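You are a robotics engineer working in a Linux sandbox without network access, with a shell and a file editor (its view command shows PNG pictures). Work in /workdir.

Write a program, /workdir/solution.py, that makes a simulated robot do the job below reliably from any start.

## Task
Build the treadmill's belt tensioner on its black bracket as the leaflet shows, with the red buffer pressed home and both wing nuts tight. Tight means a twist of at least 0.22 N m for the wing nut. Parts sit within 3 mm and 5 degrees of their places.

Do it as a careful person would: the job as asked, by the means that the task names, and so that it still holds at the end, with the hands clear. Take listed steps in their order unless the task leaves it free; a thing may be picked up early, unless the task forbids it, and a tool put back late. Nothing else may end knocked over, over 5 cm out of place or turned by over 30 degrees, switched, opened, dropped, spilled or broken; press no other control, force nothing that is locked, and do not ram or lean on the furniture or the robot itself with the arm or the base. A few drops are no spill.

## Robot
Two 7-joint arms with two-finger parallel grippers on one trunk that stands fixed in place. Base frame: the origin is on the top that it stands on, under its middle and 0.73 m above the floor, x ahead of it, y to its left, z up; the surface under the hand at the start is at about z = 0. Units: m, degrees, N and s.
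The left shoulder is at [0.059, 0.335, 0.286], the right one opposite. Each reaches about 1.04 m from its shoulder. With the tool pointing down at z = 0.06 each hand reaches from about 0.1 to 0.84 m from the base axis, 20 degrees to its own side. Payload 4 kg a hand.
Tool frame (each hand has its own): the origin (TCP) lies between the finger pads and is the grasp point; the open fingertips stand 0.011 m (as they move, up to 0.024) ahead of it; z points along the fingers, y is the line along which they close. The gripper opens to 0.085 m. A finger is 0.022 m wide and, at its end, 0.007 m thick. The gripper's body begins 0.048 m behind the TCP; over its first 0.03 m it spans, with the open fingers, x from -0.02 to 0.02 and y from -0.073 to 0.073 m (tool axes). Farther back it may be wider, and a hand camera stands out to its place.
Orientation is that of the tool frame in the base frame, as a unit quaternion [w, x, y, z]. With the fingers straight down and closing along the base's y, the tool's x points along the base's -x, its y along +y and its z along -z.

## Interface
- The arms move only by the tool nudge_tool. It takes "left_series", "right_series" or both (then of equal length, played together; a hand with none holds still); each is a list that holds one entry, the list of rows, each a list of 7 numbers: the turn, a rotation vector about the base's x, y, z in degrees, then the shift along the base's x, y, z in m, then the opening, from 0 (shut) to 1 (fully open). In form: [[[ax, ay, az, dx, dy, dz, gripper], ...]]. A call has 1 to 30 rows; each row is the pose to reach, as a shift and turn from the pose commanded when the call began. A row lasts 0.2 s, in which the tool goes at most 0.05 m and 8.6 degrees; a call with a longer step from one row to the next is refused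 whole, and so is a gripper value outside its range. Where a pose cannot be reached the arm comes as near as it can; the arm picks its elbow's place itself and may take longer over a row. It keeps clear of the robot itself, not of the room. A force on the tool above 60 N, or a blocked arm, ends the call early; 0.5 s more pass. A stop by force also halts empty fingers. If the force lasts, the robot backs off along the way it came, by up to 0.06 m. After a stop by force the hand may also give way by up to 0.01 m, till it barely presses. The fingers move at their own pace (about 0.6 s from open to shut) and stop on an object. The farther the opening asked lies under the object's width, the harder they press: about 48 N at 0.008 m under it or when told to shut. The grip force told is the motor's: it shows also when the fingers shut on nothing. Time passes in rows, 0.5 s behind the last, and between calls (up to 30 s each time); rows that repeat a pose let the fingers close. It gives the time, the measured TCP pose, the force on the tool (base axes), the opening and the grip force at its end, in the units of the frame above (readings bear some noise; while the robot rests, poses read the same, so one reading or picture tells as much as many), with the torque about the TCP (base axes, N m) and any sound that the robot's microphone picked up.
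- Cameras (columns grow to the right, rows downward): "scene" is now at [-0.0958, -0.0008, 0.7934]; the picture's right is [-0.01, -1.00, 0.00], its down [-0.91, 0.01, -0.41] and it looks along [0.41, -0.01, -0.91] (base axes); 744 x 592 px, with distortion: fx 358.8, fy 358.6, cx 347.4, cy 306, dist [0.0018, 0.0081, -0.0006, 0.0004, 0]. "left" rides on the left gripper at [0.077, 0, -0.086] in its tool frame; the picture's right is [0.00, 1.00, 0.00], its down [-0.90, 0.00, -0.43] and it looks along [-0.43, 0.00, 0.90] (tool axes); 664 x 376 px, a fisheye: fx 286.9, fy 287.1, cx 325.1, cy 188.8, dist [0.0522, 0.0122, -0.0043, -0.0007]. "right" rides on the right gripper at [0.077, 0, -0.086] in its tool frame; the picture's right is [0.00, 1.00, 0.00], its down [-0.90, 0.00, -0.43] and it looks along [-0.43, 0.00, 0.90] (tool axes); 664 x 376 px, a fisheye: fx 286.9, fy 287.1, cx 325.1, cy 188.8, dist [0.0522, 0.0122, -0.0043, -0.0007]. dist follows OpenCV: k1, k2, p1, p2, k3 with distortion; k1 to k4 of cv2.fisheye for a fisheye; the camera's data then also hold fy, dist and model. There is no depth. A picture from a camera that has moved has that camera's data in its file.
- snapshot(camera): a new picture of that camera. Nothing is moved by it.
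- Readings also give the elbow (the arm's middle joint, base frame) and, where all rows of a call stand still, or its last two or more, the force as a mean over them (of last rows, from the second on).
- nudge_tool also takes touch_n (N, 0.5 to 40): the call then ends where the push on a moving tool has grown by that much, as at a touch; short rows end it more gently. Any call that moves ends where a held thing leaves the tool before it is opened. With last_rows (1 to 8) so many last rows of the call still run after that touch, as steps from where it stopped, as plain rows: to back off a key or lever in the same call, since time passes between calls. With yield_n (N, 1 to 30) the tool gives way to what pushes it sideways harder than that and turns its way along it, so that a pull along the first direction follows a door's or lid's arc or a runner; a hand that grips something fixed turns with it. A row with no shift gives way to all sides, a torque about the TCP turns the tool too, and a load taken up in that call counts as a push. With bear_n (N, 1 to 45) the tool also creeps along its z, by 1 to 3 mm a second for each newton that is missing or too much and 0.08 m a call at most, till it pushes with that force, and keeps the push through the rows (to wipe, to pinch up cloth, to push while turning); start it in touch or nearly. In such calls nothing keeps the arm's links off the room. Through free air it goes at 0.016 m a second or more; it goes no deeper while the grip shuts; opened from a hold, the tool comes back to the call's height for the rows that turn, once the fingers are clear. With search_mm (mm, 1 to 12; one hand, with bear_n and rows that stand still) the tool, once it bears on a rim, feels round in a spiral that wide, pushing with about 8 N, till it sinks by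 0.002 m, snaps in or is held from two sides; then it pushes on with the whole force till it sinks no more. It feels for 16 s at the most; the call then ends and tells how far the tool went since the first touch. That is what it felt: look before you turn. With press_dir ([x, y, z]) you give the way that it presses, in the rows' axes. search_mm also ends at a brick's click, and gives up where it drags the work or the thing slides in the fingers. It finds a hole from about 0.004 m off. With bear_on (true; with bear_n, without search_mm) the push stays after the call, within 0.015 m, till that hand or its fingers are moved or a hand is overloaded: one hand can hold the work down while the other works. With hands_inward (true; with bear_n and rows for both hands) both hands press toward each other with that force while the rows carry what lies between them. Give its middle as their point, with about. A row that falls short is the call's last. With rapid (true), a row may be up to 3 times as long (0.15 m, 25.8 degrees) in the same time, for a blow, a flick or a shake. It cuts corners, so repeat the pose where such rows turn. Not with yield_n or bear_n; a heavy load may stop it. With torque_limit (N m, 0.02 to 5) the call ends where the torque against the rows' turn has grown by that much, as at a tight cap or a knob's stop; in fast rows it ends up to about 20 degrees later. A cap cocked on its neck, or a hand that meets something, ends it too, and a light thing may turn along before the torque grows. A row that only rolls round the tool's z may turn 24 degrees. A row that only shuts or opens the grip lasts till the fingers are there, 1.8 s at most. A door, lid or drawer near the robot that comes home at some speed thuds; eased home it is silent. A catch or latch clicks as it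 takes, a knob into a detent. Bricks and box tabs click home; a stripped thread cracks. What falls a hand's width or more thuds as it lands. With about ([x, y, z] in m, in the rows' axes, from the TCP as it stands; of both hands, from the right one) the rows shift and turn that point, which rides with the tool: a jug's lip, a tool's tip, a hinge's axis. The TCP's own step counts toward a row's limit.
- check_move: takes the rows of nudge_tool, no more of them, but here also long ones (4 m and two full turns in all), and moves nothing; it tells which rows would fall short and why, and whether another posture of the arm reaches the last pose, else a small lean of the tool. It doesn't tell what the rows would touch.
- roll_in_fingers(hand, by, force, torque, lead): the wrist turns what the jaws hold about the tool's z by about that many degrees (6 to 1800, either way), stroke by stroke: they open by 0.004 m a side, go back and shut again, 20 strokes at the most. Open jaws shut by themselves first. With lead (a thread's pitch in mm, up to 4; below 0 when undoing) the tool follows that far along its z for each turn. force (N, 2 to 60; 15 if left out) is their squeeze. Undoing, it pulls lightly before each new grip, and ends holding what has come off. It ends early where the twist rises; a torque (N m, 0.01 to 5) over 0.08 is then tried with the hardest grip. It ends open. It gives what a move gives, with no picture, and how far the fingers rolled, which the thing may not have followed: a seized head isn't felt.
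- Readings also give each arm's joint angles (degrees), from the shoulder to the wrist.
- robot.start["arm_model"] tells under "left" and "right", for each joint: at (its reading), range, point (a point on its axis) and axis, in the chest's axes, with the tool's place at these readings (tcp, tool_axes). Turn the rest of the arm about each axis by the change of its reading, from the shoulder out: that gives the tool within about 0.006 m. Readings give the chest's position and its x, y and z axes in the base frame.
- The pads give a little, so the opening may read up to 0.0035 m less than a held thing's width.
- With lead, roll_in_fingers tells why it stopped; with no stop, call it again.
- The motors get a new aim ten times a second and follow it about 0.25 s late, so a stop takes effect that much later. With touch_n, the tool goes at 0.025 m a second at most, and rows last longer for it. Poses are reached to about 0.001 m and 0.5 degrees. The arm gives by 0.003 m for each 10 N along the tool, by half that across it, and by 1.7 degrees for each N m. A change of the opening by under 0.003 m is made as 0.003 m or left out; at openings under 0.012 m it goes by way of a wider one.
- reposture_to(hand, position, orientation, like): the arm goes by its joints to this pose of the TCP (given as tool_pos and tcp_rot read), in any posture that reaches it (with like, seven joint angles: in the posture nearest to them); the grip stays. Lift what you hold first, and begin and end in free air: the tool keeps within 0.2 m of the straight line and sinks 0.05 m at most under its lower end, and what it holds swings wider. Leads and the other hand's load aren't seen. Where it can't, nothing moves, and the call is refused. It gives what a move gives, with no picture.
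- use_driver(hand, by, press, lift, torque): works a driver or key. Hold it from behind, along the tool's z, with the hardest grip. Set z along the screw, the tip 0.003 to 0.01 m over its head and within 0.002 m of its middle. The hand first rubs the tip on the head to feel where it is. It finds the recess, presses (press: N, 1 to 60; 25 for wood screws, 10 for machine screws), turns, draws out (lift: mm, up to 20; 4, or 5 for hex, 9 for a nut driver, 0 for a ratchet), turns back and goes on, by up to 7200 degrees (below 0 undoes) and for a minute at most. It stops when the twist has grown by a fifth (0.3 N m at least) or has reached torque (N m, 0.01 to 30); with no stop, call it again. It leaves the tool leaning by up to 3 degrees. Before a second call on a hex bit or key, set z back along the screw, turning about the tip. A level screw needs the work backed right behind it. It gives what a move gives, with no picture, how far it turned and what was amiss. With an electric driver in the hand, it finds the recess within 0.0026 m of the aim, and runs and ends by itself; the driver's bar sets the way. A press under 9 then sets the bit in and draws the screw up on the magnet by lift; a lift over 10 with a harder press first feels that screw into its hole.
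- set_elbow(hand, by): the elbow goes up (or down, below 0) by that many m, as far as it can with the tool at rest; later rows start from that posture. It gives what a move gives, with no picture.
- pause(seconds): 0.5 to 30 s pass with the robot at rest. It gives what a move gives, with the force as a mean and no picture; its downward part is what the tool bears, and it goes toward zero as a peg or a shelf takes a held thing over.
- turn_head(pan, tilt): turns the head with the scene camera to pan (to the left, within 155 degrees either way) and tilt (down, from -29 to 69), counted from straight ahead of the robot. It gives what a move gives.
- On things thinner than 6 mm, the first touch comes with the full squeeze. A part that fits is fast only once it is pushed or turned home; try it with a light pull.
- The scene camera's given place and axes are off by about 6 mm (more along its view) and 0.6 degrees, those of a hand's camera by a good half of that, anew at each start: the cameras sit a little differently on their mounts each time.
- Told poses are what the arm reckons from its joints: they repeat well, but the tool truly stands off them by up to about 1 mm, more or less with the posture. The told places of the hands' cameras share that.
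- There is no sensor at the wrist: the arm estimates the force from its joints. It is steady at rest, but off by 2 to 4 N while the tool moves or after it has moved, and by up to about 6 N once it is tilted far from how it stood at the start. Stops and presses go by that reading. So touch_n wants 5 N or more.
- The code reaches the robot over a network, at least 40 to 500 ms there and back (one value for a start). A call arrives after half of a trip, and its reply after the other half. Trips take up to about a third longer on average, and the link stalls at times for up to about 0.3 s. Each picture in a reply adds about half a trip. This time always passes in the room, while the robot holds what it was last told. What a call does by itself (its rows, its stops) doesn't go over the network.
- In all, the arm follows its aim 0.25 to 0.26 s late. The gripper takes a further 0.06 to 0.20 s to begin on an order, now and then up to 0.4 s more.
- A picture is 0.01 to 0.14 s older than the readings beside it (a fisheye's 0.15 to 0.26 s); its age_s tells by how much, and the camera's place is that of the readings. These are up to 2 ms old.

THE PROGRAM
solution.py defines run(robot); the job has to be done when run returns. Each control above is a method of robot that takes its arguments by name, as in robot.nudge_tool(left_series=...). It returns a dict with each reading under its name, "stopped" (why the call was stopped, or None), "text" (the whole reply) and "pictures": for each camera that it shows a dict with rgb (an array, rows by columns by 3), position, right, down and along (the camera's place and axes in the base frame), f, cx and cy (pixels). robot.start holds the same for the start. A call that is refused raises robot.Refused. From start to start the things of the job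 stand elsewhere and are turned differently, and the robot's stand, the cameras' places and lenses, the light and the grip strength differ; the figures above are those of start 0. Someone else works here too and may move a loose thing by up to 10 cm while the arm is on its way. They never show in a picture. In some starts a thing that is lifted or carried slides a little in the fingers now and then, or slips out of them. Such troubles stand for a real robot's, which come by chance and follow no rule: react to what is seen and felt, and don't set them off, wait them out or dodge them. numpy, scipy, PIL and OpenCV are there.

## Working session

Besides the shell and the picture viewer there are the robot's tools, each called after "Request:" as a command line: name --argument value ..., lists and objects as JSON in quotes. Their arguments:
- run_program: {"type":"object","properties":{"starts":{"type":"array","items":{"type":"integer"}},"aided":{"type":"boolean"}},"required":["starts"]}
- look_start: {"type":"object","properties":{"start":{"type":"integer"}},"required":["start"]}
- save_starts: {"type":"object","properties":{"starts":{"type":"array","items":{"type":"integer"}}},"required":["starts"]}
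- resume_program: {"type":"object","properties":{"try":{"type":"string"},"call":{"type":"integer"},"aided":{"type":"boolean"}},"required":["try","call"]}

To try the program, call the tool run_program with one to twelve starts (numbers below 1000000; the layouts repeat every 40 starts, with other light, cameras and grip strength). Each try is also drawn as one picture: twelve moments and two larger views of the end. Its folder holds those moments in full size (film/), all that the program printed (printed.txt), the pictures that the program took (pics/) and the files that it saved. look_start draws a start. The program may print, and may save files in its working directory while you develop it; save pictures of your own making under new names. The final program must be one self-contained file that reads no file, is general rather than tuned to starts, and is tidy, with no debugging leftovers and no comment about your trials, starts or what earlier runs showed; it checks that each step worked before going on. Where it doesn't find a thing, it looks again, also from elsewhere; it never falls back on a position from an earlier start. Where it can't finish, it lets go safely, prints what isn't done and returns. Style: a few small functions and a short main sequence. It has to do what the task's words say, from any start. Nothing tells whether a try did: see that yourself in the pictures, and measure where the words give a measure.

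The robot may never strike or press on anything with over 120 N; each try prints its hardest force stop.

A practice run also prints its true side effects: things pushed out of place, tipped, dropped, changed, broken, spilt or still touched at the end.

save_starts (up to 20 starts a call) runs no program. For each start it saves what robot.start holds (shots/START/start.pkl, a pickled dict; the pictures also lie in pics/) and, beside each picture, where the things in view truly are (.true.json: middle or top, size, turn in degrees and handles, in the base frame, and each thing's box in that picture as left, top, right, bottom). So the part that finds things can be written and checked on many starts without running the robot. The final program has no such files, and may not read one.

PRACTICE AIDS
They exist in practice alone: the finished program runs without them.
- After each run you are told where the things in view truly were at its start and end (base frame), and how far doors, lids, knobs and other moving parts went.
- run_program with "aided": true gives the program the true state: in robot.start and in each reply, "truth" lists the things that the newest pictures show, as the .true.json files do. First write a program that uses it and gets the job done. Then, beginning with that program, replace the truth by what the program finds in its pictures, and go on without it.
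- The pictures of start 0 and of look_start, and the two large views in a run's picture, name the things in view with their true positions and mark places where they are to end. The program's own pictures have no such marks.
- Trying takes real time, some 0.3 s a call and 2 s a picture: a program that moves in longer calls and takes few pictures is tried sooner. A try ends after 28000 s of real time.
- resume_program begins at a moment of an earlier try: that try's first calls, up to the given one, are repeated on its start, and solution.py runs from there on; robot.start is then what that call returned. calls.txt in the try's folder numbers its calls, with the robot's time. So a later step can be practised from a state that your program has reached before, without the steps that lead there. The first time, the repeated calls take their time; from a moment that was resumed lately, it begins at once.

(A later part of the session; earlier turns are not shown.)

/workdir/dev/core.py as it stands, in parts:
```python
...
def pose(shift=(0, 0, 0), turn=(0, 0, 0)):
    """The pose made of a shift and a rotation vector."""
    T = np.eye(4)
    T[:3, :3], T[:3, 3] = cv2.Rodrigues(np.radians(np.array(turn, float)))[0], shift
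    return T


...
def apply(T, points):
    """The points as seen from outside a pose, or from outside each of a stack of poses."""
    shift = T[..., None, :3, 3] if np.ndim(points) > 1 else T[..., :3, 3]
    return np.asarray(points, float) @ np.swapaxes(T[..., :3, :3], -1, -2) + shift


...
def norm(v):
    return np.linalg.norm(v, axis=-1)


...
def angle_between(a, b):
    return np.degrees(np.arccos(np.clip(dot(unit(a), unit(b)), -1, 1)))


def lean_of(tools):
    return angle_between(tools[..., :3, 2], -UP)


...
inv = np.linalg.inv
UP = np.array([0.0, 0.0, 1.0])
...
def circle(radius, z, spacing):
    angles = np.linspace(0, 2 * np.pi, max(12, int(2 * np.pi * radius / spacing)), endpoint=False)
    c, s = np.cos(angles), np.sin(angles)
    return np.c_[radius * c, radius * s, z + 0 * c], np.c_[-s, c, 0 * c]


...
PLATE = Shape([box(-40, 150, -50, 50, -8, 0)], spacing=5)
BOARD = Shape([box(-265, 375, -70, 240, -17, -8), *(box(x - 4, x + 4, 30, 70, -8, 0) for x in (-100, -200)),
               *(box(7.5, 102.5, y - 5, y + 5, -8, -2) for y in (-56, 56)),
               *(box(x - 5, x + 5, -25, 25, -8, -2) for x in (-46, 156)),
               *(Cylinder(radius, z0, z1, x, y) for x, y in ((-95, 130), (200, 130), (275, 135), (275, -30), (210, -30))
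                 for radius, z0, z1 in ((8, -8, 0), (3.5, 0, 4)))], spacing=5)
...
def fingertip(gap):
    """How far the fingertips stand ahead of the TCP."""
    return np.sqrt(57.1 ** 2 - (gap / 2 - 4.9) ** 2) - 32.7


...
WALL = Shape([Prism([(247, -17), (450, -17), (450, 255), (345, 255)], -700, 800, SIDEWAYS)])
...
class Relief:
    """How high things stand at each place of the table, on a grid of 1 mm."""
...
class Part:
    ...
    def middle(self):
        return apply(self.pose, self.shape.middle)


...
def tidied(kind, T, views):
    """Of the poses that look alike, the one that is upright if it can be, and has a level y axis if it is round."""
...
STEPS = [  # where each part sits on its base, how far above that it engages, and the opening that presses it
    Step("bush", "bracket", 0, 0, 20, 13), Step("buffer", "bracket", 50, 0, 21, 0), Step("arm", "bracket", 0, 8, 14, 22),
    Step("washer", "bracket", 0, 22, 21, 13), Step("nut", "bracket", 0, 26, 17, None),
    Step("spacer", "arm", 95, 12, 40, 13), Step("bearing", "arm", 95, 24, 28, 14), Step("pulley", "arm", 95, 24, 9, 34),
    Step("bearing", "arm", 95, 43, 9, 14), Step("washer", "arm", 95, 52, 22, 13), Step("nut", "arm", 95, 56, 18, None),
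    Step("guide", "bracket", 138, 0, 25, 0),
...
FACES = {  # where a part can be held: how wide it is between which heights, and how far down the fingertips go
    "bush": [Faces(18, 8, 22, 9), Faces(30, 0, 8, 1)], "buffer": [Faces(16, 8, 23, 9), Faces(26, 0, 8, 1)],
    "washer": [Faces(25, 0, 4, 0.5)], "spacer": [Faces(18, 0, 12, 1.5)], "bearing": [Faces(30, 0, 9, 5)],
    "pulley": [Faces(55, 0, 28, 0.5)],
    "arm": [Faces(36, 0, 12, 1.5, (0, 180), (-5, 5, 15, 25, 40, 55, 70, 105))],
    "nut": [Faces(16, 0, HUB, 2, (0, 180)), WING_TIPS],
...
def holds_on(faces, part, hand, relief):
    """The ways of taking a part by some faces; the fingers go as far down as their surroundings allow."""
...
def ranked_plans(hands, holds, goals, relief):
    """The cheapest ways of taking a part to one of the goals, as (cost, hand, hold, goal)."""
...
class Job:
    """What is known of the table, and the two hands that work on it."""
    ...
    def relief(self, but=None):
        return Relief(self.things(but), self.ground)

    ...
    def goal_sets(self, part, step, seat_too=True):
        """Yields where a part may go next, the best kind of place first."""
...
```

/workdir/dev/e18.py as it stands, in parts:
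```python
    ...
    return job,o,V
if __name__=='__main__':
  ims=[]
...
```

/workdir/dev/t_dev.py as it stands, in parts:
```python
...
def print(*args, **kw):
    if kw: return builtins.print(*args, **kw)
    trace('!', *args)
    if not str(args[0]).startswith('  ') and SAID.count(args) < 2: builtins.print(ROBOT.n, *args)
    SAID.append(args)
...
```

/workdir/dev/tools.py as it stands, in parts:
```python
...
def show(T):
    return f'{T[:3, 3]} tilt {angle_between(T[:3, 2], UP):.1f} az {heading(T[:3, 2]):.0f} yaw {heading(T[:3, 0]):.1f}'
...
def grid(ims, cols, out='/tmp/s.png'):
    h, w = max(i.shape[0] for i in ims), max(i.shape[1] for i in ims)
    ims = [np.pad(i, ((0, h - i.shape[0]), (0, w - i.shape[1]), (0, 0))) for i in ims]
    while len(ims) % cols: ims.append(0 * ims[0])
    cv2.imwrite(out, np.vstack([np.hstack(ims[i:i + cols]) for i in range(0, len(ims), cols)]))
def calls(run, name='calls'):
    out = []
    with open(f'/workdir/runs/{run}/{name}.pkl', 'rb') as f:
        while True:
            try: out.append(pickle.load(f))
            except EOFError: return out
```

```bash
cd /workdir && cat > dev/e23.py <<'E'
from tools import *
import glob
rows=[]
for run in sorted(r.split('/')[-1] for r in glob.glob('/workdir/runs/'+sys.argv[1]+'_*')):
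    Tr=calls(run,'trace'); C=calls(run)
    for i,(n,a,m) in enumerate(Tr):
        if a[0]=='inspect': T=a[4]
        if a[0]=='plan' and a[3]==39:
            h=a[1]; nxt={b[0]:(k,b) for k,b,_ in Tr[i+1:i+5][::-1]}
            if 'grip' not in nxt: continue
            k,g=nxt['grip']; r=C[nxt['down'][0]][2]
            tool=pose(np.multiply(r[h+'_tool_pos'],1000),Rotation.from_quat(np.roll(r[h+'_tcp_rot'],-1)).as_rotvec(degrees=True))
            P=pose(nxt['before grip'][1][1])@T
            tips=apply(P,[(19.4,0,14.4),(-19.4,0,14.4)]); tips=tips[np.argsort(tips[:,2])]
            q=apply(inv(tool),tips); low=apply(tool,[(x,0,fingertip(39)) for x in(-11,11)])[:,2].min()
            drop=any('stopped on its way' in str(b) for _,b,_ in Tr[i+1:i+7])
            rows.append((a[5],f"{run[9:]:>3} {n} tilt {angle_between(P[:3,2],UP):.0f} lean {a[5]:.0f} tipz {tips[0,2]:.1f},{tips[1,2]:.1f} x {q[0,0]:.1f},{q[1,0]:.1f} y {q[:,1].mean():.1f} behind {fingertip(39)-q[0,2]:.1f} corner z {low:.1f} Fz {nxt['down'][1][2][2]:.0f},{g[2][2]:.0f} rise {g[4][2]:.1f} gap {g[1]:.1f} {'DROP' if drop else ''}"))
for _,s in sorted(rows): print(s)
E
export OMP_NUM_THREADS=1; dev/py e23.py 020
```

```text
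 85 173 tilt 91 lean 1 tipz 12.0,21.8 x 0.4,0.5 y -0.1 behind 4.5 corner z 7.2 Fz 0,4 rise 0.0 gap 38.7 
103 218 tilt 92 lean 2 tipz 11.5,22.2 x -3.8,-3.8 y -0.2 behind 4.4 corner z 6.7 Fz 1,2 rise 0.0 gap 38.9 
116 87 tilt 88 lean 2 tipz 13.1,21.9 x -7.6,-6.8 y 0.7 behind 5.5 corner z 6.9 Fz 2,4 rise -0.3 gap 38.9 
 87 208 tilt 93 lean 3 tipz 11.7,21.8 x 0.1,0.1 y 0.4 behind 4.6 corner z 6.6 Fz 1,3 rise -0.2 gap 38.9 
 82 333 tilt 93 lean 3 tipz 12.0,21.5 x -0.0,-0.3 y -0.5 behind 4.5 corner z 7.0 Fz 3,8 rise -0.3 gap 38.9 
 94 131 tilt 93 lean 3 tipz 11.4,22.1 x -6.8,-6.8 y 0.1 behind 3.8 corner z 6.7 Fz 2,5 rise -0.5 gap 38.8 
 94 260 tilt 93 lean 3 tipz 11.5,22.0 x 2.7,3.1 y -0.1 behind 4.0 corner z 7.1 Fz 1,3 rise -0.2 gap 38.8 
100 88 tilt 93 lean 3 tipz 11.7,21.8 x -0.6,-0.2 y 0.3 behind 3.7 corner z 7.3 Fz 1,2 rise -0.2 gap 38.9 
111 216 tilt 94 lean 4 tipz 11.2,22.1 x -0.5,-0.2 y 0.4 behind 3.2 corner z 7.2 Fz -0,4 rise -0.0 gap 38.9 DROP
 85 86 tilt 94 lean 4 tipz 11.3,22.0 x 0.2,-0.2 y 0.3 behind 3.5 corner z 7.0 Fz 1,5 rise -0.2 gap 38.7 
111 114 tilt 93 lean 7 tipz 11.4,22.1 x -6.0,-7.7 y 0.6 behind 2.3 corner z 7.1 Fz -0,4 rise -0.2 gap 38.9 
103 85 tilt 97 lean 7 tipz 10.9,24.3 x 3.8,2.6 y 0.7 behind 3.0 corner z 7.1 Fz 1,4 rise -0.4 gap 38.9 
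100 118 tilt 89 lean 9 tipz 12.0,22.5 x 3.4,2.3 y 0.3 behind 4.1 corner z 6.8 Fz 0,3 rise -0.2 gap 38.9 
111 150 tilt 89 lean 9 tipz 12.1,22.1 x 1.1,-0.4 y -0.0 behind 3.3 corner z 7.2 Fz -0,4 rise -0.0 gap 38.9 
 97 67 tilt 90 lean 10 tipz 11.6,22.4 x 3.6,2.2 y 0.0 behind 3.2 corner z 7.2 Fz -1,3 rise 0.2 gap 38.9 
 85 107 tilt 90 lean 10 tipz 11.9,22.0 x 3.7,2.4 y -0.0 behind 3.5 corner z 7.2 Fz 1,5 rise 0.2 gap 38.7 
103 111 tilt 90 lean 10 tipz 11.6,22.3 x 1.2,-0.5 y -0.4 behind 2.4 corner z 7.5 Fz 1,8 rise 4.4 gap 30.0 
 90 95 tilt 90 lean 10 tipz 12.1,21.8 x 3.5,2.6 y 0.1 behind 3.7 corner z 7.1 Fz 1,4 rise -0.0 gap 38.7 
 85 196 tilt 90 lean 10 tipz 11.4,22.5 x 4.7,3.0 y -0.6 behind 3.0 corner z 7.4 Fz 1,6 rise 0.4 gap 38.7 
111 203 tilt 90 lean 10 tipz 11.6,22.3 x 4.7,2.8 y -0.1 behind 2.6 corner z 7.9 Fz -0,1 rise 0.6 gap 30.4 
 87 140 tilt 91 lean 11 tipz 11.4,22.4 x 4.4,2.6 y -0.1 behind 3.5 corner z 6.9 Fz 1,2 rise -0.4 gap 38.9 
116 108 tilt 91 lean 11 tipz 11.6,22.2 x 3.6,1.7 y -0.1 behind 3.4 corner z 6.9 Fz 2,7 rise -0.3 gap 38.9 
 82 390 tilt 91 lean 11 tipz 11.4,22.4 x 3.9,2.4 y 1.0 behind 3.3 corner z 6.9 Fz 3,7 rise -0.2 gap 38.9 
 82 289 tilt 91 lean 11 tipz 11.9,21.9 x 4.2,2.4 y -0.2 behind 3.7 corner z 6.9 Fz 0,12 rise 4.0 gap 28.1 
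103 124 tilt 91 lean 11 tipz 11.9,22.0 x 1.2,-0.3 y -0.3 behind 3.0 corner z 7.0 Fz 2,8 rise 3.9 gap 30.7 
103 164 tilt 91 lean 11 tipz 11.8,22.0 x 0.8,-0.0 y -0.5 behind 2.0 corner z 7.8 Fz 0,2 rise 2.5 gap 29.6 
 82 354 tilt 91 lean 11 tipz 11.6,22.2 x 3.6,2.1 y -0.2 behind 3.5 corner z 6.7 Fz 0,2 rise 2.9 gap 29.5 
119 173 tilt 91 lean 11 tipz 12.1,21.7 x 3.4,2.2 y -0.2 behind 3.9 corner z 6.8 Fz 1,6 rise -0.2 gap 38.6 DROP
111 176 tilt 91 lean 11 tipz 11.9,21.8 x 3.9,3.3 y 0.8 behind 3.3 corner z 7.3 Fz 1,11 rise 4.8 gap 30.0 
 94 157 tilt 91 lean 11 tipz 11.5,22.3 x 4.7,2.7 y -0.3 behind 3.4 corner z 6.9 Fz 1,6 rise 0.4 gap 38.8 DROP
 87 164 tilt 91 lean 11 tipz 11.3,22.4 x 4.0,2.2 y -0.2 behind 3.4 corner z 6.6 Fz -0,2 rise -0.2 gap 38.9 DROP
 87 127 tilt 91 lean 11 tipz 11.4,22.3 x 4.2,2.7 y 0.3 behind 3.4 corner z 6.6 Fz 0,-2 rise 4.9 gap 30.7 
103 151 tilt 92 lean 12 tipz 11.8,21.9 x 1.0,-0.4 y -0.7 behind 2.7 corner z 7.0 Fz 1,8 rise 4.0 gap 30.7 
119 232 tilt 92 lean 12 tipz 11.6,22.1 x 3.9,2.7 y -0.3 behind 2.6 corner z 7.5 Fz 1,13 rise 2.7 gap 28.1 
111 135 tilt 92 lean 12 tipz 11.9,21.7 x 3.8,2.7 y -0.4 behind 3.0 corner z 7.3 Fz 1,10 rise 4.2 gap 30.0 
119 217 tilt 93 lean 13 tipz 11.6,21.9 x 0.7,-0.6 y 0.1 behind 2.5 corner z 7.0 Fz 1,1 rise 1.3 gap 30.0 
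 94 241 tilt 97 lean 13 tipz 11.0,22.1 x -5.2,-1.1 y 0.2 behind 2.9 corner z 6.8 Fz 0,6 rise 0.0 gap 38.8 
 82 367 tilt 125 lean 35 tipz 13.6,14.2 x 2.8,3.1 y -0.1 behind 2.3 corner z 7.0 Fz 2,7 rise 0.1 gap 30.4 
119 245 tilt 125 lean 35 tipz 13.6,14.1 x 4.3,4.3 y 0.3 behind 2.6 corner z 7.6 Fz -1,3 rise -0.2 gap 39.8 
 82 302 tilt 125 lean 35 tipz 13.6,14.1 x 3.3,3.4 y -0.2 behind 2.6 corner z 7.1 Fz 1,5 rise 0.1 gap 30.4 
103 191 tilt 124 lean 44 tipz 13.5,14.5 x 5.0,4.7 y -0.6 behind 2.9 corner z 7.2 Fz 2,5 rise 0.4 gap 28.5 
119 269 tilt 124 lean 54 tipz 13.6,13.6 x -5.8,-5.9 y -0.0 behind 3.1 corner z 7.7 Fz 0,3 rise -0.6 gap 39.8 DROP
111 262 tilt 125 lean 55 tipz 13.6,14.2 x -6.3,-6.0 y 0.2 behind 2.9 corner z 8.1 Fz 2,5 rise -0.1 gap 39.6 
```

View /workdir/runs/020_start119/film.png

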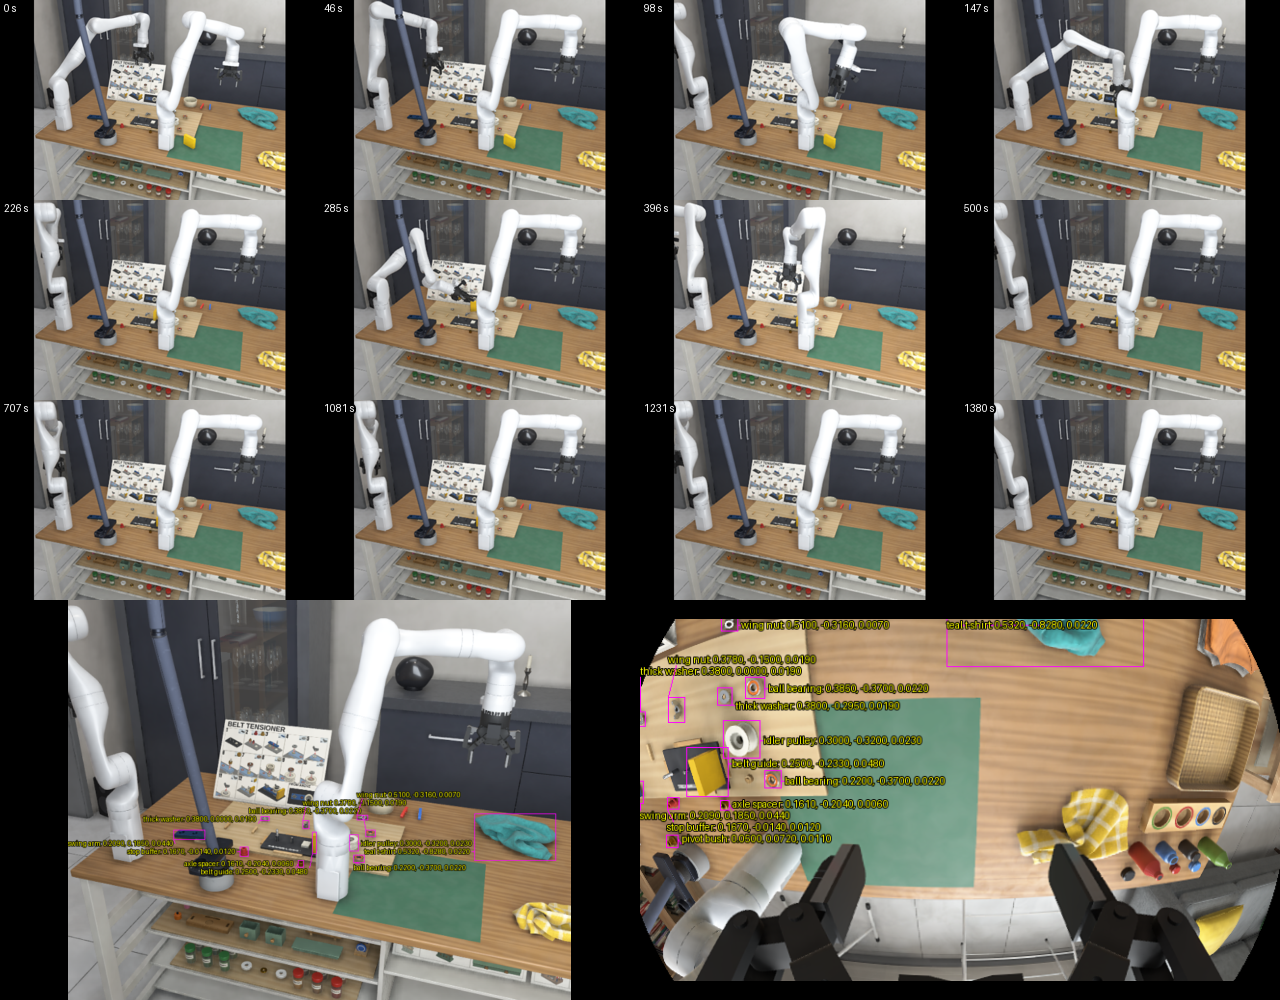

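```bash
cd /workdir && cat > dev/st.py <<'E'
"""Rebuilds the job as it stood at a fetch of a logged run."""
from tools import *
def state(run,n):
    Tr=calls(run,'trace'); C=calls(run)
    i=max(k for k,(c,a,m) in enumerate(Tr) if a[0]=='fetch' and c<=n); m=Tr[i][2]
    class R: start=C[0][2]
    job=Job(R); job.board=m['board']; job.ground=Relief([(s,job.board) for s in (BOARD,PLATE,WALL)],job.ground)
    job.fitted=[Part(k,T) for k,T in m['fitted']]; job.loose=[Part(k,T) for k,T in m['loose']]
    kind=Tr[i][1][1]; step=next(s for s in STEPS if s.kind==kind)
    a=next(a for c,a,_ in Tr[i:] if a[0]=='inspect')
    part=min((p for p in job.loose if p.kind==kind),key=lambda p:norm((p.pose-a[3])[:3,3])); part.pose=tidied(kind,a[4],[]) if kind!='guide' else a[4]
    return job,step,part
def picture(job,part,half=110,s=3,extra=()):
    h=job.relief().heights; x,y=(part.middle[:2]-Relief.corner).astype(int)
    im=cv2.applyColorMap(np.uint8(np.clip(np.sqrt(h[x-half:x+half,y-half:y+half])*28,0,255)),cv2.COLORMAP_TURBO)[::-1,::-1]
    im=cv2.resize(im.copy(),None,fx=s,fy=s,interpolation=cv2.INTER_NEAREST)
    for p in extra: cv2.circle(im,(int((half-(p[1]-part.middle[1]))*s),int((half-(p[0]-part.middle[0]))*s)),1,(255,255,255),-1)
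    return im
if __name__=='__main__':
    ims=[]
    for a in sys.argv[1:]:
        run,n=a.split(':'); job,step,part=state(run,int(n)); relief=job.relief()
        print(a,part.kind,show(part.pose))
        holds={h:[x for f in FACES[part.kind] for x in holds_on(f,part,h,relief)] for h in job.hands}
        print('  holds',{h.name:(len(holds[h]),sorted({(x.width,round(lean_of(part.pose@inv(x.grip)))) for x in holds[h]})[:6]) for h in holds})
        for goals in job.goal_sets(part,step):
            P=ranked_plans({h:0 for h in job.hands},holds,goals,job.relief(but=part))
            print('  ',len(goals.poses),len(P),[(round(c),h.name[0],round(lean_of(part.pose@inv(x.grip))),round(lean_of(g@inv(x.grip)))) for c,h,x,g in P[:3]],end=';')
        print(); im=picture(job,part,s=2); cv2.putText(im,a[9:],(3,15),0,.5,(255,255,255)); ims.append(im)
    grid(ims,4)
E
export OMP_NUM_THREADS=1; grep -h "shove" runs/020_start{94,85,108,97,116,103}/trace.txt | cut -c1-120 | awk 'NR<=22'; dev/py st.py 020_start90:80 020_start94:195 020_start85:128 020_start108:35 020_start97:92 020_start116:130 020_start103:68 020_start108:120
```

```text
201 384s shove right <454.1,-256.7,37.0 174.9,-15.3,30.8> <449.8,-281.3,37.0 174.9,-15.3,30.8>
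211 404s shove right <445.7,-280.6,37.0 174.9,-15.3,30.8> <441.3,-305.2,37.0 174.9,-15.3,30.8>
221 424s shove right <441.4,-299.1,37.0 174.9,-15.3,30.8> <437.1,-323.7,37.0 174.9,-15.3,30.8>
231 444s shove right <446.3,-371.4,37.0 -174.9,-15.3,-30.8> <442.0,-346.8,37.0 -174.9,-15.3,-30.8>
133 236s shove right <454.3,-277.7,37.0 174.9,-15.3,30.8> <450.0,-302.3,37.0 174.9,-15.3,30.8>
143 253s shove right <455.3,-288.9,37.0 174.9,-15.3,30.8> <451.0,-313.5,37.0 174.9,-15.3,30.8>
153 270s shove right <458.3,-298.1,37.0 174.9,-15.3,30.8> <454.0,-322.7,37.0 174.9,-15.3,30.8>
163 287s shove right <454.4,-374.1,37.0 -174.9,-15.3,-30.8> <450.0,-349.5,37.0 -174.9,-15.3,-30.8>
41 107s shove left <162.2,-273.0,28.0 166.5,44.6,-29.4> <149.7,-251.3,28.0 166.5,44.6,-29.4>
55 149s shove left <96.6,-178.6,25.7 173.9,46.6,-0.0> <109.1,-200.2,25.7 173.9,46.6,-0.0>
69 190s shove left <159.3,-272.6,28.0 166.5,44.6,-29.4> <146.8,-251.0,28.0 166.5,44.6,-29.4>
83 232s shove left <96.6,-178.8,25.7 173.9,46.6,-0.0> <109.1,-200.5,25.7 173.9,46.6,-0.0>
97 272s shove left <160.3,-271.0,28.0 166.5,44.6,-29.4> <147.8,-249.3,28.0 166.5,44.6,-29.4>
111 312s shove left <97.5,-177.4,25.7 173.9,46.6,-0.0> <110.0,-199.1,25.7 173.9,46.6,-0.0>
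125 353s shove left <161.2,-269.9,28.0 166.5,44.6,-29.4> <148.7,-248.2,28.0 166.5,44.6,-29.4>
139 395s shove left <164.8,-188.3,29.5 136.7,-95.7,24.1> <141.3,-196.8,29.5 136.7,-95.7,24.1>
154 444s shove left <143.7,-249.4,28.0 153.6,71.6,-27.1> <124.6,-233.3,28.0 153.6,71.6,-27.1>
169 491s shove left <124.9,-232.5,28.0 153.6,71.6,-27.1> <90.4,-203.5,28.0 153.6,71.6,-27.1>
184 540s shove left <108.7,-174.9,28.0 116.4,-116.4,20.5> <63.7,-174.9,28.0 116.4,-116.4,20.5>
97 210s shove left <474.8,-42.8,37.0 -13.9,159.4,2.5> <467.0,1.5,37.0 -13.9,159.4,2.5>
144 317s shove right <479.7,32.1,37.0 13.9,159.4,-2.5> <471.9,-12.2,37.0 13.9,159.4,-2.5>
138 256s shove left <428.7,-151.0,37.0 -13.9,159.4,2.5> <424.3,-126.4,37.0 -13.9,159.4,2.5>
020_start90:80 guide [330.04   3.99   5.36] tilt 0.0 az -114 yaw 132.0
  holds {'right': (134, [(18, 0), (18, 10), (18, 20), (18, 30), (72, 0), (72, 10)]), 'left': (92, [(18, 0), (18, 10), (18, 20), (18, 30), (18, 40), (18, 50)])}
   10 50 [(5, 'l', 0, 0), (7, 'l', 0, 0), (7, 'l', 0, 0)];   923 50 [(7, 'l', 0, 0), (8, 'r', 0, 0), (8, 'l', 0, 0)];   175 2 [(167, 'l', 30, 60), (173, 'r', 30, 60)];
020_start94:195 nut [ 446.82 -290.03   18.26] tilt 97.8 az 2 yaw 89.5
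  holds {'right': (0, []), 'left': (0, [])}
   72 0 [];   4000 0 [];   72 0 [];   768 0 [];
020_start85:128 nut [ 447.37 -312.99   17.48] tilt 92.8 az 16 yaw 106.9
  holds {'right': (0, []), 'left': (0, [])}
   72 0 [];   4000 0 [];   72 0 [];   819 0 [];
020_start108:35 guide [ 152.37 -261.48    9.  ] tilt 90.0 az 130 yaw -55.0
  holds {'right': (0, []), 'left': (0, [])}
   10 0 [];   1343 0 [];   270 0 [];
020_start97:92 nut [477.08  -9.56  17.13] tilt 90.9 az -78 yaw 11.4
  holds {'right': (0, []), 'left': (0, [])}
   72 0 [];   4000 0 [];   72 0 [];   1022 0 [];
020_start116:130 nut [ 429.88 -135.15   17.21] tilt 91.2 az 74 yaw 164.8
  holds {'right': (0, []), 'left': (0, [])}
   72 0 [];   4000 0 [];   72 0 [];   831 0 [];
020_start103:68 nut [334.4  467.51  17.58] tilt 93.4 az 43 yaw 133.6
  holds {'right': (0, []), 'left': (0, [])}
   72 0 [];   3852 0 [];   72 0 [];   574 0 [];
020_start108:120 guide [ 148.45 -262.95    9.  ] tilt 90.0 az 121 yaw -84.7
  holds {'right': (0, []), 'left': (0, [])}
   10 0 [];   1346 0 [];   270 0 [];
```

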